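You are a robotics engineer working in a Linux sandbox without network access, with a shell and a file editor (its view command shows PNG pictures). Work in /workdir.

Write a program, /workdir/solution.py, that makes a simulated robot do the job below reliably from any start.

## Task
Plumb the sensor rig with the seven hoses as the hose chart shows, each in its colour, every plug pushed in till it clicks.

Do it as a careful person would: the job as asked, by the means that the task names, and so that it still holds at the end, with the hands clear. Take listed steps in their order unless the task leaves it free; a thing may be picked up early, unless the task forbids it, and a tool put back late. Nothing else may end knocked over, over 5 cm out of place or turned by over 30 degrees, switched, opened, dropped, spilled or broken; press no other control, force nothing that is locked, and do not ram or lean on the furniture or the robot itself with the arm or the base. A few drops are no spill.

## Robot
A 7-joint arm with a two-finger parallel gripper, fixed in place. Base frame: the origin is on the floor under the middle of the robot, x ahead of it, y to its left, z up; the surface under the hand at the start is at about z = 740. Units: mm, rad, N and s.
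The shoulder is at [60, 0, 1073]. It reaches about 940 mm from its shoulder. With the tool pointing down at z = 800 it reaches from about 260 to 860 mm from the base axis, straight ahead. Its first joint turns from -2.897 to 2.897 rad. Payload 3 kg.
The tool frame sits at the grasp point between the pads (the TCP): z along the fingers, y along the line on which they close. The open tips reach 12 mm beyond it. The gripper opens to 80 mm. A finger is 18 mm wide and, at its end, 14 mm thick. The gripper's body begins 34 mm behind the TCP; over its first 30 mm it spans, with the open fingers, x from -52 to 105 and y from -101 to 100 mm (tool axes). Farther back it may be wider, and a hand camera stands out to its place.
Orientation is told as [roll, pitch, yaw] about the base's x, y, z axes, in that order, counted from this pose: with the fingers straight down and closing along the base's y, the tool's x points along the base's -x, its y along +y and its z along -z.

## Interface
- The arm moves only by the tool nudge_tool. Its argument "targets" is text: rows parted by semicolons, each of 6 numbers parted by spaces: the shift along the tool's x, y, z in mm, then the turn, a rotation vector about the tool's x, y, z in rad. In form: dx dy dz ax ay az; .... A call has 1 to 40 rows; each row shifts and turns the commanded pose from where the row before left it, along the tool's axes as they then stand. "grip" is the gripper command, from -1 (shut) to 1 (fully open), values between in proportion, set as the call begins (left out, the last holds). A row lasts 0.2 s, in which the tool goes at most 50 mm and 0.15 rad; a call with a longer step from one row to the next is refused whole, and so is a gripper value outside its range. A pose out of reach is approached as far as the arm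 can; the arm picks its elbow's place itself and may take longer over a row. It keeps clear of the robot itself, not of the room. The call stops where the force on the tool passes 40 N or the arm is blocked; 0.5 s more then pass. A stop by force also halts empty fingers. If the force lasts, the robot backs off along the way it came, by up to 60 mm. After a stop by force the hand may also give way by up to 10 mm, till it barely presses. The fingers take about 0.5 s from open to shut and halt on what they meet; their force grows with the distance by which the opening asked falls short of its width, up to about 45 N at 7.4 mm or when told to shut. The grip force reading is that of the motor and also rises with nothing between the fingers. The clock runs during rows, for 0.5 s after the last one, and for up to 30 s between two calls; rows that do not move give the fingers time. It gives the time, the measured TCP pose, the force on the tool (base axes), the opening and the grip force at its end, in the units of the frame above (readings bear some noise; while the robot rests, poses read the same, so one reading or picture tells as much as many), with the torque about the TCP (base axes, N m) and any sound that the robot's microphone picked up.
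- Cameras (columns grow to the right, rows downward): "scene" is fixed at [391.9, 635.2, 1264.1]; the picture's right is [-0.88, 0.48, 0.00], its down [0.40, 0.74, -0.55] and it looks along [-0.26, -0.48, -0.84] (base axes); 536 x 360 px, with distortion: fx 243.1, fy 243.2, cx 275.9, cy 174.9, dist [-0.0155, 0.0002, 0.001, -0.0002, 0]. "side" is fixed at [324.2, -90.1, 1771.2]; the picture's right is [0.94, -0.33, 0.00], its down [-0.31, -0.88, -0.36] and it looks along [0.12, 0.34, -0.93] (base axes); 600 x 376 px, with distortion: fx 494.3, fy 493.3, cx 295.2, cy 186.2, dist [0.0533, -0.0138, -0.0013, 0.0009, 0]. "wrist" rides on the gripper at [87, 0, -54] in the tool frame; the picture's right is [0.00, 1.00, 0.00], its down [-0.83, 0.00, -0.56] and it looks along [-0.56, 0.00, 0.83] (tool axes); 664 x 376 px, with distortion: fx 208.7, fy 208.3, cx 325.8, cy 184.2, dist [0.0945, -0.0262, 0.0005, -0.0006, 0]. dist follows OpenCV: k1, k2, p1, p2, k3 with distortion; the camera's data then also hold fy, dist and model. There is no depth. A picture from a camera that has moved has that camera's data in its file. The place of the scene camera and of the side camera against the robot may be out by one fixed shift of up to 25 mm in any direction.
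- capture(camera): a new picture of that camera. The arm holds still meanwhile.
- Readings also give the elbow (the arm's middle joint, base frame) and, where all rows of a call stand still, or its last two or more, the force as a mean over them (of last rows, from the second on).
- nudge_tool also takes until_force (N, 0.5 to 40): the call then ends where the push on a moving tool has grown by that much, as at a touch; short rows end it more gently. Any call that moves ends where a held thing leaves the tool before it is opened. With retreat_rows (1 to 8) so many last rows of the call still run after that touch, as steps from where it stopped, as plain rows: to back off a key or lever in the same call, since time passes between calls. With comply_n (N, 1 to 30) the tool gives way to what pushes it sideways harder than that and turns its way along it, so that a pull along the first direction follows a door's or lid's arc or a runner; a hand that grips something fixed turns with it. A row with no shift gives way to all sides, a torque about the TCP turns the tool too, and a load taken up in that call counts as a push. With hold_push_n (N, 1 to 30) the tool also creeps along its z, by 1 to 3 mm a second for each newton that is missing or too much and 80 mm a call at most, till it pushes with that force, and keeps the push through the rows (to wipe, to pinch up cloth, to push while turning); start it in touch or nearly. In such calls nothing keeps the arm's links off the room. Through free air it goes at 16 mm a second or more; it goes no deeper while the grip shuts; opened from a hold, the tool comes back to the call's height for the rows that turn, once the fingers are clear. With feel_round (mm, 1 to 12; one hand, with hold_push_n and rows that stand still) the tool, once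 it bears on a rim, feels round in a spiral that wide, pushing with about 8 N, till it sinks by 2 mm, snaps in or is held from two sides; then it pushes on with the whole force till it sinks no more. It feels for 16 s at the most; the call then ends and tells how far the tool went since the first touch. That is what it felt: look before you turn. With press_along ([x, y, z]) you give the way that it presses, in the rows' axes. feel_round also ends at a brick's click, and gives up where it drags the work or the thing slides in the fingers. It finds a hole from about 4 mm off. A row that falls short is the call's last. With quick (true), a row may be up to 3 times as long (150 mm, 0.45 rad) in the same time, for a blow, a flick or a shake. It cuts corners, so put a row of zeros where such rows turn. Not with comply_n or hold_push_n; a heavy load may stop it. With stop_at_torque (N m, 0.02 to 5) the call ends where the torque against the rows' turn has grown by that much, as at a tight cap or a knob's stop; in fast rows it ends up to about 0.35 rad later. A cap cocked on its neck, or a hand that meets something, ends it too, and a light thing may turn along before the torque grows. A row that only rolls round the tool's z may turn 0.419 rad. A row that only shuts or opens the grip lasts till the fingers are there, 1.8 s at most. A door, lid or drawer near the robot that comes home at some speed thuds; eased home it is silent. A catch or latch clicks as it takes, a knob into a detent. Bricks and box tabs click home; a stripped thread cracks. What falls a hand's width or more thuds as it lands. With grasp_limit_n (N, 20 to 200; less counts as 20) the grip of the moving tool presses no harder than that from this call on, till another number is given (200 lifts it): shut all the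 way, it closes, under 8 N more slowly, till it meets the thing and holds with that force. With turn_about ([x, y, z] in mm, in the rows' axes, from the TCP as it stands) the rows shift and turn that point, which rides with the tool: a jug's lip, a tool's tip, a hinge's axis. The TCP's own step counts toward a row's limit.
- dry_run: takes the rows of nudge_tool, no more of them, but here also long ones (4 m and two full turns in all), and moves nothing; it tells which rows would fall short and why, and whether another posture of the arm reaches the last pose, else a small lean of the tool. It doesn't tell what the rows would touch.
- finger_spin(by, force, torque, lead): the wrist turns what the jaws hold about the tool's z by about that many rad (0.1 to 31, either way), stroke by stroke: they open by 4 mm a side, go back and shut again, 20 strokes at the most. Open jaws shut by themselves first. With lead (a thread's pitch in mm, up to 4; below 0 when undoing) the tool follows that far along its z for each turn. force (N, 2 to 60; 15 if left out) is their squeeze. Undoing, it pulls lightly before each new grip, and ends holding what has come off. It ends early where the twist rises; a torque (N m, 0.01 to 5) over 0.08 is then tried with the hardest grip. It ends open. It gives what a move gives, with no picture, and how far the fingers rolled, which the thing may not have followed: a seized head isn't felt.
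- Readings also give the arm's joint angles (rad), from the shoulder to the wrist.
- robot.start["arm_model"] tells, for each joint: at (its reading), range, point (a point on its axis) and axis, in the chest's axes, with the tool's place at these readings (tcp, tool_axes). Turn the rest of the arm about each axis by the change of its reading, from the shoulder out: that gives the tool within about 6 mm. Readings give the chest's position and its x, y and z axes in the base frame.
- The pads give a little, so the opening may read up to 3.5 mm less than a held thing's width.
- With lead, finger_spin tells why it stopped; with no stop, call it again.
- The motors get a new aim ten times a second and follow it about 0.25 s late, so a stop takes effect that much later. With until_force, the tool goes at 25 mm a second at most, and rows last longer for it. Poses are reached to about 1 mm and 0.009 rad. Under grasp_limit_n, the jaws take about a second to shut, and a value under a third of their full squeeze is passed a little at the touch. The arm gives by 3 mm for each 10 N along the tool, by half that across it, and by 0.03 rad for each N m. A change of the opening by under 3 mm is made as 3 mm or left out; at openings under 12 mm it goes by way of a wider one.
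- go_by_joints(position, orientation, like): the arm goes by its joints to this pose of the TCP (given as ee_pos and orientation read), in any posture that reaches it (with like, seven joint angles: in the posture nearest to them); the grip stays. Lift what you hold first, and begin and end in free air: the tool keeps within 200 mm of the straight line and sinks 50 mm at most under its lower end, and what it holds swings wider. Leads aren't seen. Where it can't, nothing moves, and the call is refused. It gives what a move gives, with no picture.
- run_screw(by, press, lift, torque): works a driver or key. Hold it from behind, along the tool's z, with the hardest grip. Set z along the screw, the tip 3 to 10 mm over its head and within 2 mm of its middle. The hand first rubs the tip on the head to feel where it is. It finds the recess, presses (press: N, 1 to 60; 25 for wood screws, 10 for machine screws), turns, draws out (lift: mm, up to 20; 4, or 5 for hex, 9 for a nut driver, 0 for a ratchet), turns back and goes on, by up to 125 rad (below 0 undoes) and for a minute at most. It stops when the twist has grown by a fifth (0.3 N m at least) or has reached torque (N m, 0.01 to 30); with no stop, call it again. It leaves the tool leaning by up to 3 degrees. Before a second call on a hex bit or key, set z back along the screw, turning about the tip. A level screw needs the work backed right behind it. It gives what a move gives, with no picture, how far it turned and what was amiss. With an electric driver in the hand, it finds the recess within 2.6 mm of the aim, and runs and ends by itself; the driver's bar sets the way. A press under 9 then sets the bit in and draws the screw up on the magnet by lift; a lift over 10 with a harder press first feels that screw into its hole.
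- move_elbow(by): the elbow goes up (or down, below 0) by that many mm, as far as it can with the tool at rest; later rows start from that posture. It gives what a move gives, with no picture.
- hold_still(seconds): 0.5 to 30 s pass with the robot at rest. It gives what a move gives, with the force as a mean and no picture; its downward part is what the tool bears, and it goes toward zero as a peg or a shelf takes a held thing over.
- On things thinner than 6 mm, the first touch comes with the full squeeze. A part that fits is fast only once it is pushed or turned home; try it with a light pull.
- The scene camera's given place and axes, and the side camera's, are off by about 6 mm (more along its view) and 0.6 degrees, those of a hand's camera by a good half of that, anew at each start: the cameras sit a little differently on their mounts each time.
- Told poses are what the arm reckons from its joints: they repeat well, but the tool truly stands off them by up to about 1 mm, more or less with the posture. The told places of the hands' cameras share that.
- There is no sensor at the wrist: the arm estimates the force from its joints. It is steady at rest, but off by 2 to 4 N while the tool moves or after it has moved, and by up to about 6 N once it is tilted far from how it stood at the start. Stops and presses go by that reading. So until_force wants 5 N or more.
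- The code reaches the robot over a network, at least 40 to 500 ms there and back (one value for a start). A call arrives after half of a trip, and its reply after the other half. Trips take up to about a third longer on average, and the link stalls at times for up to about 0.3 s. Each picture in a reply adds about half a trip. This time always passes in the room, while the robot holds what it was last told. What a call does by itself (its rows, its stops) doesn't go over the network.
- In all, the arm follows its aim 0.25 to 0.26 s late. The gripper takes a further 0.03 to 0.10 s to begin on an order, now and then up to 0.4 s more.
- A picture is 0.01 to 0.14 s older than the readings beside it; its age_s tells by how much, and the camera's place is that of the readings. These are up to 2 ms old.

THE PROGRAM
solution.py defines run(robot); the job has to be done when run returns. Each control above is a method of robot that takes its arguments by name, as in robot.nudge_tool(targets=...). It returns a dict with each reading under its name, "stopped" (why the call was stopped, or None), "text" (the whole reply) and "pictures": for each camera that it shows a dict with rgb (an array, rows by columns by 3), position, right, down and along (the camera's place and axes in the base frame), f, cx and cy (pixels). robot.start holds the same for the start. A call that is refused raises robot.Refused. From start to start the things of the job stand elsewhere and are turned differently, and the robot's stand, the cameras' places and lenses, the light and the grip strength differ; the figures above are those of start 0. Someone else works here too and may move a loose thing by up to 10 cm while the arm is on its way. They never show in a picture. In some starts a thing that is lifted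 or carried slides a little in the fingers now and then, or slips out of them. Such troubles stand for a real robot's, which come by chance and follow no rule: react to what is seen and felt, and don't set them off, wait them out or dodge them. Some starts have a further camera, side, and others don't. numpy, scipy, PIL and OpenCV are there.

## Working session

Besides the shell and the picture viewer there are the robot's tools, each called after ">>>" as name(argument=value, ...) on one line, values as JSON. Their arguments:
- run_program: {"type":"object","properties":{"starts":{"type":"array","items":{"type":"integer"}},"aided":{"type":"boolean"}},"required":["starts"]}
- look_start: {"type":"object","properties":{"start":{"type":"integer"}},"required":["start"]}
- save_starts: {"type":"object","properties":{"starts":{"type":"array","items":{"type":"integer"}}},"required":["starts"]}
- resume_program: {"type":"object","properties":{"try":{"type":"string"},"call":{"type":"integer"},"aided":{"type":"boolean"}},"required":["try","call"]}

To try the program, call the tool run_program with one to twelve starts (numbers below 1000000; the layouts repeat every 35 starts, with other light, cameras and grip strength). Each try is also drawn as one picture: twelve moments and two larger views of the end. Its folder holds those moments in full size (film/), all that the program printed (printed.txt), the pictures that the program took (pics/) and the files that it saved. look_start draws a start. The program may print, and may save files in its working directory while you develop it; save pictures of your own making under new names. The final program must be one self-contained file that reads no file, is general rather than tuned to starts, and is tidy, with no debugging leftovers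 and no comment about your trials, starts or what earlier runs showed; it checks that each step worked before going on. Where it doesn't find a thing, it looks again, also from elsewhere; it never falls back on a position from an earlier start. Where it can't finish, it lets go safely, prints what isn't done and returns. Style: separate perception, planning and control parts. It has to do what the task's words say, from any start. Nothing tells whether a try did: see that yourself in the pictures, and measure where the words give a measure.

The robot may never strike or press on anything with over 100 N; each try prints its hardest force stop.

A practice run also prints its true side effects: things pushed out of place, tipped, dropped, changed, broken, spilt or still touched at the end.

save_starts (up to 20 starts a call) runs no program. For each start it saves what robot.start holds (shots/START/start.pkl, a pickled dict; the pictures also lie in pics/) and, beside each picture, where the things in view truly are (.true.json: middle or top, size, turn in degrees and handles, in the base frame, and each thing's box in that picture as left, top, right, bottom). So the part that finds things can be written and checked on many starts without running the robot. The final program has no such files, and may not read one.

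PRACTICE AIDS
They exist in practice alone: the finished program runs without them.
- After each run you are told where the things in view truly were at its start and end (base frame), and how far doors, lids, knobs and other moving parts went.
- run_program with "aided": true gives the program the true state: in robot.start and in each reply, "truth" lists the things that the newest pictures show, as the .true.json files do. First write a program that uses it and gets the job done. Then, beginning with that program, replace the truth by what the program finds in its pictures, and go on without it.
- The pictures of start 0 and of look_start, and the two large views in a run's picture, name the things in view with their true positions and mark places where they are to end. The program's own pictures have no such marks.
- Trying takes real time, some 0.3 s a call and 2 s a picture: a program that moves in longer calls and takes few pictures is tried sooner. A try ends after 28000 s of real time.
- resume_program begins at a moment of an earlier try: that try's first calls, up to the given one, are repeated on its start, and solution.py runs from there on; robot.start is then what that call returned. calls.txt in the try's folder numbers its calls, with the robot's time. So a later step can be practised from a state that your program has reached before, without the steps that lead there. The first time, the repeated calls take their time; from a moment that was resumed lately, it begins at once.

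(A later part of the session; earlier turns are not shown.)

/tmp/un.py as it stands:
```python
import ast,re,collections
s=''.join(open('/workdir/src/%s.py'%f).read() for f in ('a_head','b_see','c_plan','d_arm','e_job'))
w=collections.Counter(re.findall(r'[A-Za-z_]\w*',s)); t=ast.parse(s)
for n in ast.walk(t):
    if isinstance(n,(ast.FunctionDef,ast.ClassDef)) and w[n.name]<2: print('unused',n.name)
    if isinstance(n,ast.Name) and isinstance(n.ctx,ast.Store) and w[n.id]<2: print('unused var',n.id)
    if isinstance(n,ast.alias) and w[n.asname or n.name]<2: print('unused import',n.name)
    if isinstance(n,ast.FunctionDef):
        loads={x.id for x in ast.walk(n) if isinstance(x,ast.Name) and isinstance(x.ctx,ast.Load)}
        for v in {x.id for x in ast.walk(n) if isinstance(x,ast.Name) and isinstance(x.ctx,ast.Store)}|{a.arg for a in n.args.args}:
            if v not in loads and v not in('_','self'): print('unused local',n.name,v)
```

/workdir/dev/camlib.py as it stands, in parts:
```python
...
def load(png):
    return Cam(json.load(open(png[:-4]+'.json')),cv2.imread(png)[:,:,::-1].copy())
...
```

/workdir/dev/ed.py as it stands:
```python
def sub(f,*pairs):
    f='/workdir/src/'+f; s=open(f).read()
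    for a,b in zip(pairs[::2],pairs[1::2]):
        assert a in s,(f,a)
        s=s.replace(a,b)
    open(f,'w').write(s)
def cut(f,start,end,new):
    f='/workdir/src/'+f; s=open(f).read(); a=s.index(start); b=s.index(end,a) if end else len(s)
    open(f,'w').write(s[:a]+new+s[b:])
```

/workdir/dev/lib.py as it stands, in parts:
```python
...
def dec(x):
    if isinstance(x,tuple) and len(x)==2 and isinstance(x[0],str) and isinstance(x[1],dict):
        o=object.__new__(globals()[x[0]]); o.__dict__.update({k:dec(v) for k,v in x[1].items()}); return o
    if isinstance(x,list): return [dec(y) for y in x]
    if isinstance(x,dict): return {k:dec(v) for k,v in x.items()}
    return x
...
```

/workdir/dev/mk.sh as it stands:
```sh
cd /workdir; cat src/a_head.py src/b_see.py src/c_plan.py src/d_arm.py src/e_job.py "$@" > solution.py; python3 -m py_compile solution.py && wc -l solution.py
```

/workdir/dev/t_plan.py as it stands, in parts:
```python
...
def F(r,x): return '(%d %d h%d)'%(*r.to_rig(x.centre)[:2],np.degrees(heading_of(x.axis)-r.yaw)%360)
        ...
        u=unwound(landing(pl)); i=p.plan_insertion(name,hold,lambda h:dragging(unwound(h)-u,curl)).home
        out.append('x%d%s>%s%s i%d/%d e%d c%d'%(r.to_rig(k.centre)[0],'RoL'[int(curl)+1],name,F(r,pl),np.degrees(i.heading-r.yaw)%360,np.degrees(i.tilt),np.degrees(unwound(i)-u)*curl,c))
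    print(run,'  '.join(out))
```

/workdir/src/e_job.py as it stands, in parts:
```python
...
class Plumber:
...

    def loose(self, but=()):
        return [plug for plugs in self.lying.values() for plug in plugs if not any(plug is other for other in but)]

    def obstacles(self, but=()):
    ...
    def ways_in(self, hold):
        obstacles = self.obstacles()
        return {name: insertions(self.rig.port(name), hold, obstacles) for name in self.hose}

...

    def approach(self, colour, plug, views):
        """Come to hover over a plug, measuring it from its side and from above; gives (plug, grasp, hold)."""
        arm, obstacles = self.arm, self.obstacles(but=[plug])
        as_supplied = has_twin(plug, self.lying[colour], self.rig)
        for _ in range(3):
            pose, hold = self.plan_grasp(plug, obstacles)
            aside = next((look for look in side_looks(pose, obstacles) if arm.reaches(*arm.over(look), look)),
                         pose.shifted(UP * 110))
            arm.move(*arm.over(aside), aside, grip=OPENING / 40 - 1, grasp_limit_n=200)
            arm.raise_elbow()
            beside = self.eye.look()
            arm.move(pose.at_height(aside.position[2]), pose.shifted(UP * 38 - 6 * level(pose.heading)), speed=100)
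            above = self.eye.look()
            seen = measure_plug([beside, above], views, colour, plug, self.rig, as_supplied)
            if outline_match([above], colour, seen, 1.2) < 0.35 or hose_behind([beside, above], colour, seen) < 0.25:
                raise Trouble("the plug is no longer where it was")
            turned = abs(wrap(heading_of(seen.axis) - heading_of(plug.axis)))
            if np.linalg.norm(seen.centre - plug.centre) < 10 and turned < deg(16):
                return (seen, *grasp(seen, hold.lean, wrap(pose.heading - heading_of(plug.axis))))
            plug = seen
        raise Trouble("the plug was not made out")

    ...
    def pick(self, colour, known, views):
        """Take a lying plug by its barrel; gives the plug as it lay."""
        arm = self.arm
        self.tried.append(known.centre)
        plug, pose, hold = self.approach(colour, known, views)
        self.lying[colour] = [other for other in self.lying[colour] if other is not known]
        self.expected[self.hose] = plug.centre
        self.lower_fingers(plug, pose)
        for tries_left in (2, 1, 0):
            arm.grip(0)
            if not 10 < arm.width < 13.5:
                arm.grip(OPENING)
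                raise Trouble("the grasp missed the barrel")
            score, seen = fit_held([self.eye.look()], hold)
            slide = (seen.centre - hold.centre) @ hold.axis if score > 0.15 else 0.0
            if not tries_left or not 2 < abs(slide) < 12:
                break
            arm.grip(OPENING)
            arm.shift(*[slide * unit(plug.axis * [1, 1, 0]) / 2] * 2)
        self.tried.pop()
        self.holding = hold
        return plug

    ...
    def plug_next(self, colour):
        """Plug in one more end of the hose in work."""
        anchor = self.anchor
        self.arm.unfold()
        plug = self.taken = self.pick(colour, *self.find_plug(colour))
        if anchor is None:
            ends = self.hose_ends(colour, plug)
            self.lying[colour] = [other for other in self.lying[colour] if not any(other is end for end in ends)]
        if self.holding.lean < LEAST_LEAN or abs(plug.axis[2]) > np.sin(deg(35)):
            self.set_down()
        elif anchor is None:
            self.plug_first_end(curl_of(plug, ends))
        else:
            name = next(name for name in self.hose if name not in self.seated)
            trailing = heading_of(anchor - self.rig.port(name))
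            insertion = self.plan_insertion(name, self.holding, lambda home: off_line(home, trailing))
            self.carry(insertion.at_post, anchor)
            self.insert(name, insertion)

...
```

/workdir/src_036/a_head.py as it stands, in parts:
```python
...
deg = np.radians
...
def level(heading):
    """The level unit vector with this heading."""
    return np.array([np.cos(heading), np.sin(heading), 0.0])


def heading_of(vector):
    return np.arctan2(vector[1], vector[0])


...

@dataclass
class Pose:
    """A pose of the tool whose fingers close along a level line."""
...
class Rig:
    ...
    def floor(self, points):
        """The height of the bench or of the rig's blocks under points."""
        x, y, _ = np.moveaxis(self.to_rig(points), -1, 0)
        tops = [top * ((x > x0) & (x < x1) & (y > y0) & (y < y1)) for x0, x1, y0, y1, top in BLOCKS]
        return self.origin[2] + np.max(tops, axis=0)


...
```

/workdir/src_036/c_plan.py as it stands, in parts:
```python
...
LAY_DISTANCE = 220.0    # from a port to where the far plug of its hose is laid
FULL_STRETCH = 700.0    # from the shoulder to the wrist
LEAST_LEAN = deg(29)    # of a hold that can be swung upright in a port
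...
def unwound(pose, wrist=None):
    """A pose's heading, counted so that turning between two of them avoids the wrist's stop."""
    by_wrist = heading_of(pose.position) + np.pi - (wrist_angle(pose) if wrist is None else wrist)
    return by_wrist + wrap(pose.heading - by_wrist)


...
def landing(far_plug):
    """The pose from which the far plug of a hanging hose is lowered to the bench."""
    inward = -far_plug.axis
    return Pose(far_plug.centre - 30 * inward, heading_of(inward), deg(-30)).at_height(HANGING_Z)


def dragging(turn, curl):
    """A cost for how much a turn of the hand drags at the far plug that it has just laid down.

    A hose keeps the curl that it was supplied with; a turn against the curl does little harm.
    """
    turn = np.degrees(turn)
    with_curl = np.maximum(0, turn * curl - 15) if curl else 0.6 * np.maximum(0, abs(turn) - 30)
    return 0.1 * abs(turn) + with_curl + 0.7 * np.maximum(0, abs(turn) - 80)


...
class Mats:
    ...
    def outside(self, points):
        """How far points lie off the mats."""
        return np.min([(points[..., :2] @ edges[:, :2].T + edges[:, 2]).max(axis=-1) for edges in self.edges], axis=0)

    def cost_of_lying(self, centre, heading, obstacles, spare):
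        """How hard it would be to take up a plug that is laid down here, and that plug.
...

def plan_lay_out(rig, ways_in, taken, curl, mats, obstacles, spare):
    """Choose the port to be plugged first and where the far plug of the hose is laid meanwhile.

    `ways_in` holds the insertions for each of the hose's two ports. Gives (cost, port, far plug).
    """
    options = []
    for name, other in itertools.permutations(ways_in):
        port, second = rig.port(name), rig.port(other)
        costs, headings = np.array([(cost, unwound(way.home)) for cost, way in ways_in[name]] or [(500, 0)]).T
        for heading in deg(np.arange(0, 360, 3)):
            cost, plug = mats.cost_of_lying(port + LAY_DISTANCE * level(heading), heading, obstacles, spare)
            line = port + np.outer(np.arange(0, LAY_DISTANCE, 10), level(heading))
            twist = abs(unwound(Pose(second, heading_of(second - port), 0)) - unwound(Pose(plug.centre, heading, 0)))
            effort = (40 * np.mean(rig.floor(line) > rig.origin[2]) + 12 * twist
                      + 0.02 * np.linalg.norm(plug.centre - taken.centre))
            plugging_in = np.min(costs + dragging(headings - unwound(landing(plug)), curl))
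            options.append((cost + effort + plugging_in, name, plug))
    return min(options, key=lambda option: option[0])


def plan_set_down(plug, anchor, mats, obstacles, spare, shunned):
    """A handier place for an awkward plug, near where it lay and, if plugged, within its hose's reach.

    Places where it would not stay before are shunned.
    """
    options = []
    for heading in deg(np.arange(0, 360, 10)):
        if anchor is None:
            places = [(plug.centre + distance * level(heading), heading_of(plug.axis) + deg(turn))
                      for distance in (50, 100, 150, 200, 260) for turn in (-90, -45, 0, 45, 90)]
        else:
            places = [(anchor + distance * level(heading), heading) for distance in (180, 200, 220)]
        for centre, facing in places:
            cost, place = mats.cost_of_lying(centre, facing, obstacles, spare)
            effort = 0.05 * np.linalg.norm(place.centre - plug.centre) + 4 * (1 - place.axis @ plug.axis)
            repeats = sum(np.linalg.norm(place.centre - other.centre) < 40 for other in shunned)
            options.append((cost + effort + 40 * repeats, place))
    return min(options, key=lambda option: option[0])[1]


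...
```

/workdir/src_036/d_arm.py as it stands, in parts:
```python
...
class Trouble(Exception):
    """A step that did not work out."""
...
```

```bash
cd /workdir; cat > /tmp/e37.py <<'E'
exec(open('/workdir/dev/ed.py').read())
cut('c_plan.py','def plan_lay_out(','def plan_set_down(','''def plan_lay_out(rig, ways_in, taken, curl, mats, obstacles, spare):
    """Choose the port to be plugged first and where the far plug of the hose is laid meanwhile.

    `ways_in` holds the insertions for each of the hose's two ports. Both the spot where the plug lands
    and the one that it is drawn to have to be handy. Gives (cost, port, far plug).
    """
    options, bearings = [], deg(np.arange(0, 360, 3))
    for name, other in itertools.permutations(ways_in):
        port, second = rig.port(name), rig.port(other)
        costs, headings = np.array([(cost, unwound(way.home)) for cost, way in ways_in[name]] or [(500, 0)]).T
        lying, plugs = zip(*[mats.cost_of_lying(port + LAY_DISTANCE * level(bearing), bearing, obstacles, spare)
                             for bearing in bearings])
        for bearing, landed, plug in zip(bearings, lying, plugs):
            line = port + np.outer(np.arange(0, LAY_DISTANCE, 10), level(bearing))
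            twist = abs(unwound(Pose(second, heading_of(second - port), 0)) - unwound(Pose(plug.centre, bearing, 0)))
            effort = (40 * np.mean(rig.floor(line) > rig.origin[2]) + 12 * twist
                      + 0.02 * np.linalg.norm(plug.centre - taken.centre))
            turns = headings - unwound(landing(plug))
            drawn = np.interp(bearing + DRAWN_ROUND * turns, bearings, lying, period=2 * np.pi)
            plugging_in = np.min(costs + dragging(turns, curl) + 0.6 * drawn)
            options.append((0.4 * landed + effort + plugging_in, name, plug))
    return min(options, key=lambda option: option[0])


''')
sub('c_plan.py','FULL_STRETCH = 700.0 ','DRAWN_ROUND = 0.19      # the part of the hand\'s turn by which that plug is then drawn round the port\nFULL_STRETCH = 700.0 ',
'0.7 * np.maximum(0, abs(turn) - 80)','0.6 * np.maximum(0, abs(turn) - 60)')
sub('e_job.py','''    def approach(self, colour, plug, views):
        """Come to hover over a plug, measuring it from its side and from above; gives (plug, grasp, hold)."""
        arm, obstacles = self.arm, self.obstacles(but=[plug])
''','''    def approach(self, colour, known, views):
        """Come to hover over a plug, measuring it from its side and from above; gives (plug, grasp, hold)."""
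        arm, obstacles, plug = self.arm, self.obstacles(but=[known]), known
''','''                raise Trouble("the plug is no longer where it was")
''','''                self.forget(colour, [known])
                raise Trouble("the plug is no longer where it was")
''','''        self.lying[colour] = [other for other in self.lying[colour] if other is not known]
''','''        self.forget(colour, [known])
''','''            self.lying[colour] = [other for other in self.lying[colour] if not any(other is end for end in ends)]
''','''            self.forget(colour, ends)
''','''    def loose(self, but=()):
        return [plug for plugs in self.lying.values() for plug in plugs if not any(plug is other for other in but)]
''','''    def forget(self, colour, plugs):
        self.lying[colour] = [plug for plug in self.lying[colour] if plug not in plugs]

    def loose(self, but=()):
        return [plug for plugs in self.lying.values() for plug in plugs if plug not in but]
''')
sub('a_head.py','''@dataclass
class Plug:''','''@dataclass(eq=False)
class Plug:''')
E
python3 /tmp/e37.py
python3 - <<'E'
s=open('/workdir/dev/t_plan.py').read()
s=s.replace("""        out.append(""","""        P=r.port(name); b=heading_of(pl.axis)+DRAWN_ROUND*(unwound(i)-u); fin=P+220*level(b); old=sorted(glob.glob('/workdir/runs/%s/state_*_lay_out.pkl'%run)); old=[dec(pickle.load(open(o,'rb'))) for o in old if o>f][0]['args']
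        out.append('\\n   %s was %s i%d e%d m%d -> m%d '%(st['hose'],F(r,old[1]),np.degrees(old[0].home.heading-r.yaw)%360,np.degrees(unwound(old[0].home)-unwound(landing(old[1])))*curl,p.mats.outside(old[1].centre+220*DRAWN_ROUND*(unwound(old[0].home)-unwound(landing(old[1])))*level(heading_of(old[1].axis)+np.pi/2)),p.mats.outside(fin))+""")
open('/workdir/dev/t_plan.py','w').write(s)
E
(python3 dev/t_plan.py 037_start420034 037_start70008 037_start315028 037_start35007 > /tmp/a.txt &  python3 dev/t_plan.py 037_start280021 037_start140015 034_start45 037_start245020 > /tmp/b.txt; wait); cat /tmp/a.txt /tmp/b.txt
```

```text
037_start420034 
   FG was (23 -339 h247) i141 e-74 m33 -> m16 x6R>G(13 -334 h244) i131/25 e-67 c131  
   HV was (2 -377 h241) i141 e-79 m26 -> m-17 x-80R>H(-34 -351 h229) i131/25 e-82 c74  
   4A was (-22 -333 h256) i81 e4 m-53 -> m-53 x79L>A(-22 -333 h256) i81/20 e4 c72  
   2C was (-35 -339 h268) i121 e-32 m-54 -> m-54 x-21R>C(-35 -339 h268) i121/20 e-32 c88  
   1B was (-19 251 h103) i271 e-12 m-25 -> m-25 x11L>1(-19 251 h103) i271/20 e-12 c50  
   3D was (-49 257 h94) i271 e-3 m-17 -> m-17 x148L>3(-49 257 h94) i271/20 e-3 c55  
   PE was (2 239 h118) i301 e-3 m-14 -> m-21 x-167R>P(12 244 h115) i301/14 e-6 c67
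037_start70008 
   FG was (133 -354 h276) i141 e-45 m19 -> m-8 x90R>G(98 -356 h267) i141/20 e-54 c113  
   HV was (110 -404 h270) i161 e-70 m9 -> m-21 x0R>H(98 -404 h267) i131/25 e-44 c54  
   4A was (98 -327 h288) i131 e-22 m-28 -> m-46 x32R>A(76 -333 h282) i131/20 e-29 c71  
   2C was (7 -336 h279) i111 e11 m-48 -> m-48 x-148L>C(7 -336 h279) i111/20 e11 c143  
   1B was (-80 227 h120) i271 e-28 m-37 -> m-36 x-76L>1(-80 227 h120) i271/20 e-28 c50  
   3D was (-80 252 h102) i281 e0 m-49 -> m-49 x66L>3(-80 252 h102) i281/20 e0 c52  
   PE was (-4 235 h120) i221 e-78 m-77 -> m-20 x-50L>P(59 260 h102) i221/20 e-60 c67
037_start315028 
   FG was (159 -349 h283) i139 e-36 m13 -> m-13 x121R>G(125 -355 h274) i139/20 e-45 c110  
   HV was (148 -400 h280) i159 e-59 m17 -> m-24 x30R>H(114 -404 h271) i139/20 e-48 c53  
   4A was (102 -326 h289) i129 e-20 m-27 -> m-30 x59R>A(91 -330 h286) i129/20 e-22 c73  
   2C was (33 -330 h286) i119 e12 m-29 -> m-29 x-121L>C(33 -330 h286) i119/20 e12 c171  
   1B was (-111 204 h130) i319 e9 m-16 -> m-23 x-50L>1(-102 212 h127) i319/20 e12 c49  
   3D was (-84 251 h103) i279 e-4 m-56 -> m-56 x93L>3(-84 251 h103) i279/20 e-4 c52  
   PE was (1 238 h118) i219 e-78 m-68 -> m-60 x-21L>P(33 253 h109) i229/20 e-59 c67
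037_start35007 
   FG was (144 -353 h279) i138 e-39 m14 -> m-12 x112R>G(110 -356 h270) i138/20 e-48 c105  
   HV was (133 -402 h276) i168 e-72 m29 -> m-20 x21R>H(98 -404 h267) i138/20 e-50 c52  
   4A was (98 -327 h288) i128 e-20 m-42 -> m-45 x72R>A(87 -331 h285) i128/20 e-22 c71  
   2C was (29 -331 h285) i118 e12 m-47 -> m-47 x-108L>C(29 -331 h285) i118/20 e12 c156  
   1B was (-80 227 h120) i278 e-22 m-38 -> m-38 x-36L>1(-80 227 h120) i278/20 e-22 c50  
   3D was (-80 252 h102) i278 e-4 m-35 -> m-35 x106L>3(-80 252 h102) i278/20 e-4 c53  
   PE was (-4 235 h120) i8 e68 m-15 -> m-74 x-30L>P(37 254 h108) i228/20 e-59 c64
037_start280021 
   FG was (102 -356 h268) i138 e-49 m23 -> m4 x72R>G(79 -354 h262) i138/20 e-55 c116  
   HV was (90 -403 h265) i138 e-53 m17 -> m-10 x-18R>H(56 -398 h256) i138/20 e-62 c57  
   4A was (68 -335 h280) i128 e-28 m-28 -> m-28 x39R>A(68 -335 h280) i128/20 e-28 c66  
   2C was (32 -330 h286) i118 e12 m-45 -> m-48 x-142L>C(21 -333 h283) i118/20 e15 c110  
   1B was (-111 205 h130) i318 e8 m-37 -> m-37 x-70L>1(-111 205 h130) i318/20 e8 c48  
   3D was (-83 251 h103) i278 e-4 m-67 -> m-67 x73L>3(-83 251 h103) i278/20 e-4 c52  
   PE was (-17 227 h124) i8 e63 m-40 -> m-35 x-68L>P(44 256 h106) i228/20 e-58 c65
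037_start140015 
   FG was (164 -348 h284) i141 e-36 m12 -> m-15 x119R>G(130 -355 h275) i141/20 e-46 c111  
   HV was (152 -399 h281) i161 e-60 m10 -> m-30 x30R>H(130 -403 h275) i131/25 e-35 c53  
   4A was (106 -324 h290) i131 e21 m-38 -> m-39 x-27L>A(106 -324 h290) i121/20 e11 c77  
   2C was (37 -328 h287) i121 e-14 m-31 -> m-33 x-131R>C(26 -331 h284) i121/20 e-16 c171  
   1B was (-123 193 h134) i321 e7 m-42 -> m-42 x-98L>1(-123 193 h134) i321/20 e7 c48  
   3D was (-77 253 h101) i281 e0 m-65 -> m-38 x43L>3(36 247 h71) i241/20 e-9 c51  
   PE was (-2 236 h119) i221 e-77 m-30 -> m-17 x-20L>P(18 247 h113) i231/20 e-61 c68
034_start45 
   FG was (123 -355 h274) i138 e-44 m14 -> m-4 x98R>G(100 -356 h268) i138/20 e-50 c108  
   HV was (111 -404 h271) i138 e-47 m9 -> m-17 x7R>H(77 -402 h262) i138/20 e-56 c51  
   4A was (66 -335 h280) i128 e-27 m-55 -> m-55 x89R>A(66 -335 h280) i128/20 e-27 c68  
   2C was (41 -327 h289) i118 e8 m-52 -> m-56 x-90L>C(30 -330 h286) i118/20 e11 c135  
   1B was (-81 226 h121) i278 e-22 m-38 -> m-39 x-19L>1(-81 226 h121) i278/20 e-22 c50  
   3D was (-81 252 h103) i278 e-4 m-30 -> m-30 x123L>3(-81 252 h103) i278/20 e-4 c53  
   PE was (4 240 h118) i228 e-69 m-66 -> m-62 x-43L>P(46 257 h106) i228/20 e-58 c64
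037_start245020 
   FG was (58 -350 h257) i138 e-61 m31 -> m13 x33R>G(36 -344 h251) i138/20 e-67 c125  
   HV was (47 -395 h254) i138 e-64 m31 -> m12 x-56R>H(25 -388 h248) i138/20 e-70 c60  
   4A was (36 -339 h272) i128 e-36 m-11 -> m-29 x75R>A(13 -338 h266) i128/20 e-41 c65  
   2C was (12 -335 h281) i118 e17 m-49 -> m-53 x-103L>C(1 -337 h278) i118/20 e20 c89  
   1B was (-65 235 h116) i278 e-18 m-23 -> m-23 x-32L>1(-65 235 h116) i278/20 e-18 c50  
   3D was (-74 253 h101) i278 e-3 m-32 -> m-32 x109L>3(-74 253 h101) i278/20 e-3 c53  
   PE was (0 238 h119) i228 e-71 m-62 -> m-71 x-107L>P(42 256 h107) i228/20 e-58 c64
```

```bash
cd /workdir; awk 'length>120{print FILENAME": "FNR": "length}' src/[a-e]_*.py; python3 /tmp/un.py; sh dev/mk.sh src/x_log.py; rm -rf src_038; cp -r src src_038; python3 -c "print([l+35*(13000+911*i) for i,l in enumerate((0,1,2,3,4,5,6,9,10,11,12,13))])"; rm -rf runs/032_*/pics runs/034_*/pics
```

```text
unused run
1904 solution.py
[455000, 486886, 518772, 550658, 582544, 614430, 646316, 678204, 710090, 741976, 773862, 805748]
```

>>> run_program(starts=[455000,486886,518772,550658,582544,614430,646316,678204,710090,741976,773862,805748])

```text
start 455000: the program ran to its end; ended at 1523 s after 799 calls; force stops 0; side effects: none; picture: runs/038_start455000/film.png
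truly, at the start (base frame, mm): red hose middle [288.0, 388.0, 751.0]; red hose plug middle [340.0, 309.0, 754.0], turned 45.0 degrees; red hose plug middle [367.0, 336.0, 754.0], turned -135.0 degrees; white hose middle [829.0, -22.0, 751.0]; white hose plug middle [756.0, 37.0, 754.0], turned -140.0 degrees; white hose plug middle [785.0, 61.0, 754.0], turned 39.0 degrees; white hose middle [759.0, -79.0, 751.0]; white hose plug middle [686.0, -20.0, 754.0], turned -140.0 degrees; white hose plug middle [716.0, 4.0, 754.0], turned 39.0 degrees; white hose middle [690.0, -136.0, 751.0]; white hose plug middle [617.0, -77.0, 754.0], turned -140.0 degrees; white hose plug middle [646.0, -53.0, 754.0], turned 39.0 degrees; yellow hose middle [237.0, 336.0, 751.0]; yellow hose plug middle [289.0, 258.0, 754.0], turned -133.0 degrees; yellow hose plug middle [316.0, 285.0, 754.0], turned -134.0 degrees; green hose middle [390.0, 489.0, 751.0]
truly, at the end (base frame, mm): red hose middle [549.0, 197.0, 821.0]; red hose plug middle [474.0, 274.0, 806.0], turned 150.0 degrees; red hose plug middle [622.0, 122.0, 796.0], turned 176.0 degrees; white hose middle [666.0, 236.0, 820.0]; white hose plug middle [650.0, 206.0, 809.0], turned 170.0 degrees; white hose plug middle [606.0, 249.0, 810.0], turned 122.0 degrees; white hose middle [578.0, 196.0, 812.0]; white hose plug middle [684.0, 172.0, 809.0], turned 173.0 degrees; white hose plug middle [478.0, 225.0, 806.0], turned 110.0 degrees; white hose middle [522.0, 335.0, 877.0]; white hose plug middle [572.0, 282.0, 809.0], turned -32.0 degrees; white hose plug middle [521.0, 332.0, 819.0], turned -72.0 degrees; yellow hose middle [577.0, 175.0, 825.0]; yellow hose plug middle [542.0, 120.0, 795.0], turned -22.0 degrees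; yellow hose plug middle [528.0, 221.0, 806.0], turned 5.0 degrees; green hose middle [497.0, 155.0, 841.0]
seated 1234ABCDEFGHPV

start 486886: the program ran to its end; ended at 1347 s after 808 calls; force stops 0; side effects: none; picture: runs/038_start486886/film.png
truly, at the start (base frame, mm): red hose middle [419.0, 182.0, 751.0]; red hose plug middle [387.0, 94.0, 754.0], turned -9.0 degrees; red hose plug middle [425.0, 89.0, 754.0], turned 172.0 degrees; white hose middle [522.0, -503.0, 751.0]; white hose plug middle [507.0, -410.0, 754.0], turned 178.0 degrees; white hose plug middle [545.0, -412.0, 754.0], turned -3.0 degrees; white hose middle [432.0, -499.0, 751.0]; white hose plug middle [417.0, -406.0, 754.0], turned 178.0 degrees; white hose plug middle [455.0, -408.0, 754.0], turned -3.0 degrees; white hose middle [342.0, -495.0, 751.0]; white hose plug middle [327.0, -402.0, 754.0], turned 178.0 degrees; white hose plug middle [365.0, -404.0, 754.0], turned -3.0 degrees; yellow hose middle [347.0, 192.0, 751.0]; yellow hose plug middle [316.0, 104.0, 754.0], turned 174.0 degrees; yellow hose plug middle [354.0, 99.0, 754.0], turned 173.0 degrees; green hose middle [562.0, 162.0, 751.0]
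truly, at the end (base frame, mm): red hose middle [498.0, -185.0, 820.0]; red hose plug middle [486.0, -80.0, 807.0], turned 109.0 degrees; red hose plug middle [509.0, -291.0, 796.0], turned 120.0 degrees; white hose middle [619.0, -224.0, 838.0]; white hose plug middle [583.0, -243.0, 809.0], turned 142.0 degrees; white hose plug middle [574.0, -181.0, 810.0], turned 80.0 degrees; white hose middle [521.0, -204.0, 813.0]; white hose plug middle [588.0, -290.0, 810.0], turned 128.0 degrees; white hose plug middle [459.0, -121.0, 805.0], turned 49.0 degrees; white hose middle [552.0, -75.0, 894.0]; white hose plug middle [560.0, -63.0, 820.0], turned -60.0 degrees; white hose plug middle [569.0, -133.0, 811.0], turned -159.0 degrees; yellow hose middle [507.0, -220.0, 824.0]; yellow hose plug middle [445.0, -243.0, 795.0], turned -59.0 degrees; yellow hose plug middle [496.0, -155.0, 807.0], turned -41.0 degrees; green hose middle [428.0, -188.0, 838.0]
seated 1234ABCDEFGHPV

start 518772: the program ran to its end; ended at 1403 s after 763 calls; force stops 0; side effects: none; picture: runs/038_start518772/film.png
truly, at the start (base frame, mm): red hose middle [266.0, 410.0, 751.0]; red hose plug middle [319.0, 333.0, 754.0], turned 46.0 degrees; red hose plug middle [345.0, 360.0, 754.0], turned -134.0 degrees; white hose middle [827.0, 50.0, 751.0]; white hose plug middle [745.0, 96.0, 754.0], turned -130.0 degrees; white hose plug middle [770.0, 124.0, 754.0], turned 49.0 degrees; white hose middle [768.0, -18.0, 751.0]; white hose plug middle [686.0, 28.0, 754.0], turned -130.0 degrees; white hose plug middle [711.0, 56.0, 754.0], turned 49.0 degrees; white hose middle [709.0, -86.0, 751.0]; white hose plug middle [627.0, -40.0, 754.0], turned -130.0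 degrees; white hose plug middle [652.0, -12.0, 754.0], turned 49.0 degrees; yellow hose middle [216.0, 358.0, 751.0]; yellow hose plug middle [269.0, 281.0, 754.0], turned -132.0 degrees; yellow hose plug middle [295.0, 308.0, 754.0], turned -133.0 degrees; green hose middle [366.0, 514.0, 751.0]
truly, at the end (base frame, mm): red hose middle [530.0, 195.0, 824.0]; red hose plug middle [456.0, 271.0, 807.0], turned 146.0 degrees; red hose plug middle [605.0, 119.0, 796.0], turned 166.0 degrees; white hose middle [653.0, 234.0, 821.0]; white hose plug middle [633.0, 202.0, 810.0], turned -158.0 degrees; white hose plug middle [589.0, 246.0, 810.0], turned 122.0 degrees; white hose middle [559.0, 189.0, 813.0]; white hose plug middle [667.0, 169.0, 809.0], turned 175.0 degrees; white hose plug middle [461.0, 222.0, 806.0], turned 113.0 degrees; white hose middle [522.0, 347.0, 872.0]; white hose plug middle [555.0, 280.0, 810.0], turned -33.0 degrees; white hose plug middle [504.0, 330.0, 820.0], turned -74.0 degrees; yellow hose middle [560.0, 168.0, 837.0]; yellow hose plug middle [524.0, 117.0, 795.0], turned -21.0 degrees; yellow hose plug middle [510.0, 218.0, 805.0], turned 5.0 degrees; green hose middle [479.0, 154.0, 838.0]
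seated 1234ABCDEFGHPV

start 550658: the program ran to its end; ended at 1612 s after 835 calls; force stops 0; side effects: none; picture: runs/038_start550658/film.png
truly, at the start (base frame, mm): red hose middle [588.0, 252.0, 751.0]; red hose plug middle [564.0, 161.0, 754.0], turned -3.0 degrees; red hose plug middle [602.0, 159.0, 754.0], turned 178.0 degrees; white hose middle [703.0, -443.0, 751.0]; white hose plug middle [683.0, -351.0, 754.0], turned -179.0 degrees; white hose plug middle [721.0, -350.0, 754.0], turned 0.0 degrees; white hose middle [613.0, -443.0, 751.0]; white hose plug middle [593.0, -351.0, 754.0], turned -179.0 degrees; white hose plug middle [631.0, -351.0, 754.0], turned 0.0 degrees; white hose middle [523.0, -444.0, 751.0]; white hose plug middle [503.0, -352.0, 754.0], turned -179.0 degrees; white hose plug middle [541.0, -352.0, 754.0], turned 0.0 degrees; yellow hose middle [515.0, 255.0, 751.0]; yellow hose plug middle [493.0, 164.0, 754.0], turned 179.0 degrees; yellow hose plug middle [530.0, 163.0, 754.0], turned 179.0 degrees; green hose middle [731.0, 245.0, 751.0]
truly, at the end (base frame, mm): red hose middle [643.0, -110.0, 823.0]; red hose plug middle [636.0, -4.0, 805.0], turned 104.0 degrees; red hose plug middle [656.0, -215.0, 796.0], turned 136.0 degrees; white hose middle [761.0, -151.0, 821.0]; white hose plug middle [730.0, -167.0, 809.0], turned 148.0 degrees; white hose plug middle [723.0, -106.0, 809.0], turned 82.0 degrees; white hose middle [670.0, -133.0, 810.0]; white hose plug middle [736.0, -215.0, 809.0], turned 137.0 degrees; white hose plug middle [608.0, -45.0, 805.0], turned 56.0 degrees; white hose middle [677.0, 8.0, 854.0]; white hose plug middle [709.0, 12.0, 820.0], turned -45.0 degrees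; white hose plug middle [718.0, -58.0, 810.0], turned 172.0 degrees; yellow hose middle [653.0, -145.0, 823.0]; yellow hose plug middle [592.0, -167.0, 795.0], turned -62.0 degrees; yellow hose plug middle [644.0, -79.0, 805.0], turned -41.0 degrees; green hose middle [577.0, -111.0, 838.0]
seated 1234ABCDEFGHPV

start 582544: the program ran to its end; ended at 1289 s after 795 calls; force stops 0; side effects: none; picture: runs/038_start582544/film.png
truly, at the start (base frame, mm): red hose middle [293.0, 384.0, 751.0]; red hose plug middle [338.0, 302.0, 754.0], turned 40.0 degrees; red hose plug middle [367.0, 326.0, 754.0], turned -139.0 degrees; white hose middle [845.0, -36.0, 751.0]; white hose plug middle [769.0, 21.0, 754.0], turned -138.0 degrees; white hose plug middle [798.0, 46.0, 754.0], turned 41.0 degrees; white hose middle [777.0, -95.0, 751.0]; white hose plug middle [702.0, -39.0, 754.0], turned -138.0 degrees; white hose plug middle [730.0, -14.0, 754.0], turned 41.0 degrees; white hose middle [710.0, -155.0, 751.0]; white hose plug middle [634.0, -99.0, 754.0], turned -138.0 degrees; white hose plug middle [663.0, -73.0, 754.0], turned 41.0 degrees; yellow hose middle [238.0, 336.0, 751.0]; yellow hose plug middle [284.0, 255.0, 754.0], turned -138.0 degrees; yellow hose plug middle [313.0, 279.0, 754.0], turned -138.0 degrees; green hose middle [402.0, 477.0, 751.0]
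truly, at the end (base frame, mm): red hose middle [561.0, 172.0, 834.0]; red hose plug middle [475.0, 226.0, 806.0], turned 159.0 degrees; red hose plug middle [647.0, 102.0, 796.0], turned 166.0 degrees; white hose middle [669.0, 224.0, 825.0]; white hose plug middle [661.0, 189.0, 809.0], turned -164.0 degrees; white hose plug middle [609.0, 223.0, 810.0], turned 133.0 degrees; white hose middle [595.0, 173.0, 817.0]; white hose plug middle [700.0, 161.0, 810.0], turned 174.0 degrees; white hose plug middle [488.0, 178.0, 806.0], turned 124.0 degrees; white hose middle [494.0, 265.0, 860.0]; white hose plug middle [512.0, 292.0, 819.0], turned -5.0 degrees; white hose plug middle [570.0, 252.0, 810.0], turned -132.0 degrees; yellow hose middle [594.0, 144.0, 835.0]; yellow hose plug middle [569.0, 86.0, 795.0], turned -13.0 degrees; yellow hose plug middle [538.0, 182.0, 806.0], turned -26.0 degrees; green hose middle [516.0, 112.0, 840.0]
seated 1234ABCDEFGHPV

start 614430: the program ran to its end; ended at 1458 s after 764 calls; force stops 0; side effects: none; picture: runs/038_start614430/film.png
truly, at the start (base frame, mm): red hose middle [439.0, 204.0, 751.0]; red hose plug middle [413.0, 114.0, 754.0], turned -5.0 degrees; red hose plug middle [451.0, 111.0, 754.0], turned 176.0 degrees; white hose middle [536.0, -476.0, 751.0]; white hose plug middle [517.0, -384.0, 754.0], turned -179.0 degrees; white hose plug middle [555.0, -384.0, 754.0], turned 0.0 degrees; white hose middle [446.0, -476.0, 751.0]; white hose plug middle [427.0, -384.0, 754.0], turned -179.0 degrees; white hose plug middle [465.0, -384.0, 754.0], turned 0.0 degrees; white hose middle [356.0, -476.0, 751.0]; white hose plug middle [337.0, -384.0, 754.0], turned -179.0 degrees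; white hose plug middle [375.0, -384.0, 754.0], turned 0.0 degrees; yellow hose middle [367.0, 210.0, 751.0]; yellow hose plug middle [341.0, 120.0, 754.0], turned 177.0 degrees; yellow hose plug middle [379.0, 117.0, 754.0], turned 177.0 degrees; green hose middle [583.0, 192.0, 751.0]
truly, at the end (base frame, mm): red hose middle [471.0, -169.0, 830.0]; red hose plug middle [485.0, -62.0, 805.0], turned 87.0 degrees; red hose plug middle [482.0, -275.0, 797.0], turned 125.0 degrees; white hose middle [593.0, -222.0, 819.0]; white hose plug middle [561.0, -235.0, 809.0], turned 145.0 degrees; white hose plug middle [560.0, -173.0, 810.0], turned 82.0 degrees; white hose middle [502.0, -204.0, 826.0]; white hose plug middle [561.0, -283.0, 810.0], turned 141.0 degrees; white hose plug middle [453.0, -100.0, 806.0], turned 72.0 degrees; white hose middle [591.0, -62.0, 869.0]; white hose plug middle [560.0, -126.0, 811.0], turned -102.0 degrees; white hose plug middle [559.0, -54.0, 820.0], turned -128.0 degrees; yellow hose middle [425.0, -158.0, 815.0]; yellow hose plug middle [424.0, -219.0, 795.0], turned -66.0 degrees; yellow hose plug middle [485.0, -138.0, 805.0], turned -171.0 degrees; green hose middle [420.0, -164.0, 835.0]
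seated 1234ABCDEFGHPV

start 646316: the program ran to its end; ended at 1450 s after 819 calls; force stops 0; side effects: none; picture: runs/038_start646316/film.png
truly, at the start (base frame, mm): red hose middle [197.0, 479.0, 751.0]; red hose plug middle [245.0, 398.0, 754.0], turned 42.0 degrees; red hose plug middle [273.0, 424.0, 754.0], turned -137.0 degrees; white hose middle [767.0, 65.0, 751.0]; white hose plug middle [690.0, 119.0, 754.0], turned -136.0 degrees; white hose plug middle [717.0, 145.0, 754.0], turned 43.0 degrees; white hose middle [702.0, 4.0, 751.0]; white hose plug middle [624.0, 57.0, 754.0], turned -136.0 degrees; white hose plug middle [652.0, 83.0, 754.0], turned 43.0 degrees; white hose middle [636.0, -58.0, 751.0]; white hose plug middle [559.0, -5.0, 754.0], turned -136.0 degrees; white hose plug middle [587.0, 22.0, 754.0], turned 43.0 degrees; yellow hose middle [144.0, 429.0, 751.0]; yellow hose plug middle [192.0, 349.0, 754.0], turned -136.0 degrees; yellow hose plug middle [220.0, 375.0, 754.0], turned -136.0 degrees; green hose middle [304.0, 575.0, 751.0]
truly, at the end (base frame, mm): red hose middle [480.0, 209.0, 834.0]; red hose plug middle [412.0, 294.0, 806.0], turned 132.0 degrees; red hose plug middle [563.0, 144.0, 797.0], turned 161.0 degrees; white hose middle [588.0, 280.0, 820.0]; white hose plug middle [590.0, 228.0, 810.0], turned -174.0 degrees; white hose plug middle [545.0, 270.0, 810.0], turned -34.0 degrees; white hose middle [524.0, 214.0, 814.0]; white hose plug middle [624.0, 194.0, 811.0], turned -178.0 degrees; white hose plug middle [418.0, 244.0, 806.0], turned 110.0 degrees; white hose middle [471.0, 364.0, 877.0]; white hose plug middle [511.0, 303.0, 810.0], turned -32.0 degrees; white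 hose plug middle [459.0, 353.0, 819.0], turned -74.0 degrees; yellow hose middle [436.0, 188.0, 825.0]; yellow hose plug middle [483.0, 141.0, 796.0], turned -21.0 degrees; yellow hose plug middle [467.0, 241.0, 805.0], turned -122.0 degrees; green hose middle [435.0, 173.0, 841.0]
seated 1234ABCDEFGHPV

start 678204: the program ran to its end; ended at 1418 s after 796 calls; force stops 0; side effects: none; picture: runs/038_start678204/film.png
truly, at the start (base frame, mm): red hose middle [248.0, 480.0, 751.0]; red hose plug middle [313.0, 412.0, 754.0], turned 55.0 degrees; red hose plug middle [335.0, 443.0, 754.0], turned -124.0 degrees; white hose middle [805.0, 115.0, 751.0]; white hose plug middle [726.0, 166.0, 754.0], turned -134.0 degrees; white hose plug middle [753.0, 193.0, 754.0], turned 45.0 degrees; white hose middle [741.0, 51.0, 751.0]; white hose plug middle [662.0, 102.0, 754.0], turned -134.0 degrees; white hose plug middle [689.0, 129.0, 754.0], turned 45.0 degrees; white hose middle [678.0, -13.0, 751.0]; white hose plug middle [599.0, 38.0, 754.0], turned -134.0 degrees; white hose plug middle [626.0, 65.0, 754.0], turned 45.0 degrees; yellow hose middle [207.0, 420.0, 751.0]; yellow hose plug middle [273.0, 353.0, 754.0], turned -123.0 degrees; yellow hose plug middle [294.0, 384.0, 754.0], turned -123.0 degrees; green hose middle [330.0, 598.0, 751.0]
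truly, at the end (base frame, mm): red hose middle [543.0, 269.0, 825.0]; red hose plug middle [461.0, 339.0, 806.0], turned 150.0 degrees; red hose plug middle [619.0, 196.0, 795.0], turned 171.0 degrees; white hose middle [665.0, 314.0, 848.0]; white hose plug middle [641.0, 281.0, 809.0], turned -167.0 degrees; white hose plug middle [595.0, 322.0, 809.0], turned 131.0 degrees; white hose middle [573.0, 275.0, 822.0]; white hose plug middle [677.0, 250.0, 810.0], turned 106.0 degrees; white hose plug middle [468.0, 289.0, 805.0], turned 137.0 degrees; white hose middle [532.0, 417.0, 873.0]; white hose plug middle [558.0, 352.0, 810.0], turned -31.0 degrees; white hose plug middle [505.0, 399.0, 820.0], turned -87.0 degrees; yellow hose middle [571.0, 245.0, 834.0]; yellow hose plug middle [539.0, 189.0, 798.0], turned -14.0 degrees; yellow hose plug middle [518.0, 289.0, 805.0], turned -15.0 degrees; green hose middle [495.0, 223.0, 838.0]
seated 1234ABCDEFGHPV

start 710090: the program ran to its end; ended at 1468 s after 864 calls; force stops 0; side effects: none; picture: runs/038_start710090/film.png
truly, at the start (base frame, mm): red hose middle [505.0, 155.0, 751.0]; red hose plug middle [501.0, 61.0, 754.0], turned 9.0 degrees; red hose plug middle [538.0, 67.0, 754.0], turned -170.0 degrees; white hose middle [648.0, -513.0, 751.0]; white hose plug middle [633.0, -420.0, 754.0], turned 178.0 degrees; white hose plug middle [671.0, -422.0, 754.0], turned -3.0 degrees; white hose middle [558.0, -509.0, 751.0]; white hose plug middle [544.0, -416.0, 754.0], turned 178.0 degrees; white hose plug middle [582.0, -418.0, 754.0], turned -3.0 degrees; white hose middle [468.0, -504.0, 751.0]; white hose plug middle [454.0, -411.0, 754.0], turned 178.0 degrees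; white hose plug middle [492.0, -413.0, 754.0], turned -3.0 degrees; yellow hose middle [433.0, 142.0, 751.0]; yellow hose plug middle [430.0, 49.0, 754.0], turned -169.0 degrees; yellow hose plug middle [467.0, 55.0, 754.0], turned -169.0 degrees; green hose middle [647.0, 177.0, 751.0]
truly, at the end (base frame, mm): red hose middle [573.0, -218.0, 839.0]; red hose plug middle [557.0, -98.0, 807.0], turned 108.0 degrees; red hose plug middle [560.0, -311.0, 795.0], turned -166.0 degrees; white hose middle [673.0, -251.0, 821.0]; white hose plug middle [638.0, -270.0, 810.0], turned 142.0 degrees; white hose plug middle [636.0, -208.0, 809.0], turned 83.0 degrees; white hose middle [576.0, -228.0, 813.0]; white hose plug middle [639.0, -317.0, 810.0], turned 142.0 degrees; white hose plug middle [526.0, -137.0, 806.0], turned 63.0 degrees; white hose middle [654.0, -92.0, 874.0]; white hose plug middle [635.0, -160.0, 810.0], turned -102.0 degrees; white hose plug middle [632.0, -89.0, 820.0], turned -126.0 degrees; yellow hose middle [567.0, -242.0, 841.0]; yellow hose plug middle [500.0, -257.0, 796.0], turned -65.0 degrees; yellow hose plug middle [560.0, -175.0, 806.0], turned -87.0 degrees; green hose middle [495.0, -202.0, 840.0]
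red hose 1-B: the hose is snagged
seated 1234ABCDEFGHPV

start 741976: the program ran to its end; ended at 1466 s after 811 calls; force stops 0; side effects: none; picture: runs/038_start741976/film.png
truly, at the start (base frame, mm): red hose middle [278.0, 378.0, 751.0]; red hose plug middle [339.0, 306.0, 754.0], turned 51.0 degrees; red hose plug middle [362.0, 336.0, 754.0], turned -128.0 degrees; white hose middle [853.0, 8.0, 751.0]; white hose plug middle [774.0, 60.0, 754.0], turned -134.0 degrees; white hose plug middle [802.0, 87.0, 754.0], turned 44.0 degrees; white hose middle [789.0, -55.0, 751.0]; white hose plug middle [710.0, -3.0, 754.0], turned -134.0 degrees; white hose plug middle [738.0, 24.0, 754.0], turned 44.0 degrees; white hose middle [725.0, -118.0, 751.0]; white hose plug middle [646.0, -66.0, 754.0], turned -134.0 degrees; white hose plug middle [674.0, -40.0, 754.0], turned 44.0 degrees; yellow hose middle [234.0, 321.0, 751.0]; yellow hose plug middle [294.0, 249.0, 754.0], turned -126.0 degrees; yellow hose plug middle [318.0, 279.0, 754.0], turned -127.0 degrees; green hose middle [367.0, 491.0, 751.0]
truly, at the end (base frame, mm): red hose middle [623.0, 199.0, 835.0]; red hose plug middle [545.0, 269.0, 806.0], turned -168.0 degrees; red hose plug middle [683.0, 107.0, 795.0], turned 154.0 degrees; white hose middle [743.0, 214.0, 853.0]; white hose plug middle [716.0, 188.0, 809.0], turned -162.0 degrees; white hose plug middle [675.0, 235.0, 810.0], turned 120.0 degrees; white hose middle [646.0, 191.0, 813.0]; white hose plug middle [748.0, 153.0, 809.0], turned 114.0 degrees; white hose plug middle [546.0, 219.0, 805.0], turned 123.0 degrees; white hose middle [612.0, 335.0, 873.0]; white hose plug middle [644.0, 271.0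, 810.0], turned -61.0 degrees; white hose plug middle [597.0, 324.0, 819.0], turned -85.0 degrees; yellow hose middle [643.0, 160.0, 840.0]; yellow hose plug middle [603.0, 111.0, 797.0], turned -22.0 degrees; yellow hose plug middle [596.0, 212.0, 806.0], turned -28.0 degrees; green hose middle [563.0, 150.0, 838.0]
seated 1234ABCDEFGHPV

start 773862: the program ran to its end; ended at 1742 s after 999 calls; force stops 0; side effects: none; picture: runs/038_start773862/film.png
truly, at the start (base frame, mm): red hose middle [337.0, 414.0, 751.0]; red hose plug middle [384.0, 332.0, 754.0], turned 42.0 degrees; red hose plug middle [412.0, 358.0, 754.0], turned -138.0 degrees; white hose middle [881.0, 38.0, 751.0]; white hose plug middle [800.0, 85.0, 754.0], turned -131.0 degrees; white hose plug middle [825.0, 113.0, 754.0], turned 48.0 degrees; white hose middle [822.0, -29.0, 751.0]; white hose plug middle [740.0, 18.0, 754.0], turned -131.0 degrees; white hose plug middle [765.0, 46.0, 754.0], turned 48.0 degrees; white hose middle [762.0, -96.0, 751.0]; white hose plug middle [680.0, -49.0, 754.0], turned -131.0 degrees; white hose plug middle [706.0, -21.0, 754.0], turned 48.0 degrees; yellow hose middle [283.0, 365.0, 751.0]; yellow hose plug middle [331.0, 284.0, 754.0], turned -136.0 degrees; yellow hose plug middle [359.0, 310.0, 754.0], turned -137.0 degrees; green hose middle [444.0, 510.0, 751.0]
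truly, at the end (base frame, mm): red hose middle [591.0, 197.0, 839.0]; red hose plug middle [519.0, 271.0, 806.0], turned 131.0 degrees; red hose plug middle [680.0, 131.0, 796.0], turned 170.0 degrees; white hose middle [575.0, 326.0, 895.0]; white hose plug middle [563.0, 333.0, 820.0], turned -1.0 degrees; white hose plug middle [617.0, 287.0, 810.0], turned -146.0 degrees; white hose middle [683.0, 263.0, 814.0]; white hose plug middle [700.0, 217.0, 809.0], turned -175.0 degrees; white hose plug middle [653.0, 256.0, 809.0], turned -46.0 degrees; white hose middle [635.0, 212.0, 822.0]; white hose plug middle [737.0, 186.0, 810.0], turned 99.0 degrees; white hose plug middle [528.0, 222.0, 805.0], turned 130.0 degrees; yellow hose middle [557.0, 139.0, 835.0]; yellow hose plug middle [600.0, 123.0, 795.0], turned -71.0 degrees; yellow hose plug middle [577.0, 222.0, 805.0], turned -8.0 degrees; green hose middle [551.0, 155.0, 845.0]
white hose F-G: the grasp missed the barrel
blue hose 4-A: the port's hole was not found
seated 1234ABCDEFGHPV

start 805748: the program ran to its end; ended at 1258 s after 754 calls; force stops 0; side effects: none; picture: runs/038_start805748/film.png
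truly, at the start (base frame, mm): red hose middle [288.0, 398.0, 751.0]; red hose plug middle [333.0, 316.0, 754.0], turned 40.0 degrees; red hose plug middle [362.0, 340.0, 754.0], turned -139.0 degrees; white hose middle [838.0, 12.0, 751.0]; white hose plug middle [761.0, 67.0, 754.0], turned -136.0 degrees; white hose plug middle [789.0, 93.0, 754.0], turned 43.0 degrees; white hose middle [772.0, -49.0, 751.0]; white hose plug middle [695.0, 5.0, 754.0], turned -136.0 degrees; white hose plug middle [723.0, 31.0, 754.0], turned 43.0 degrees; white hose middle [706.0, -110.0, 751.0]; white hose plug middle [629.0, -56.0, 754.0], turned -136.0 degrees; white hose plug middle [657.0, -30.0, 754.0], turned 43.0 degrees; yellow hose middle [233.0, 351.0, 751.0]; yellow hose plug middle [278.0, 269.0, 754.0], turned -138.0 degrees; yellow hose plug middle [307.0, 294.0, 754.0], turned -138.0 degrees; green hose middle [398.0, 491.0, 751.0]
truly, at the end (base frame, mm): red hose middle [595.0, 199.0, 822.0]; red hose plug middle [518.0, 271.0, 806.0], turned 150.0 degrees; red hose plug middle [670.0, 122.0, 796.0], turned 165.0 degrees; white hose middle [721.0, 232.0, 833.0]; white hose plug middle [696.0, 206.0, 809.0], turned -174.0 degrees; white hose plug middle [651.0, 249.0, 810.0], turned 121.0 degrees; white hose middle [629.0, 208.0, 816.0]; white hose plug middle [730.0, 173.0, 809.0], turned 99.0 degrees; white hose plug middle [523.0, 222.0, 805.0], turned 134.0 degrees; white hose middle [565.0, 331.0, 878.0]; white hose plug middle [616.0, 281.0, 811.0], turned -34.0 degrees; white hose plug middle [564.0, 330.0, 820.0], turned -74.0 degrees; yellow hose middle [624.0, 172.0, 830.0]; yellow hose plug middle [589.0, 119.0, 796.0], turned -21.0 degrees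; yellow hose plug middle [573.0, 219.0, 806.0], turned -29.0 degrees; green hose middle [538.0, 149.0, 845.0]
seated 1234ABCDEFGHPV
```

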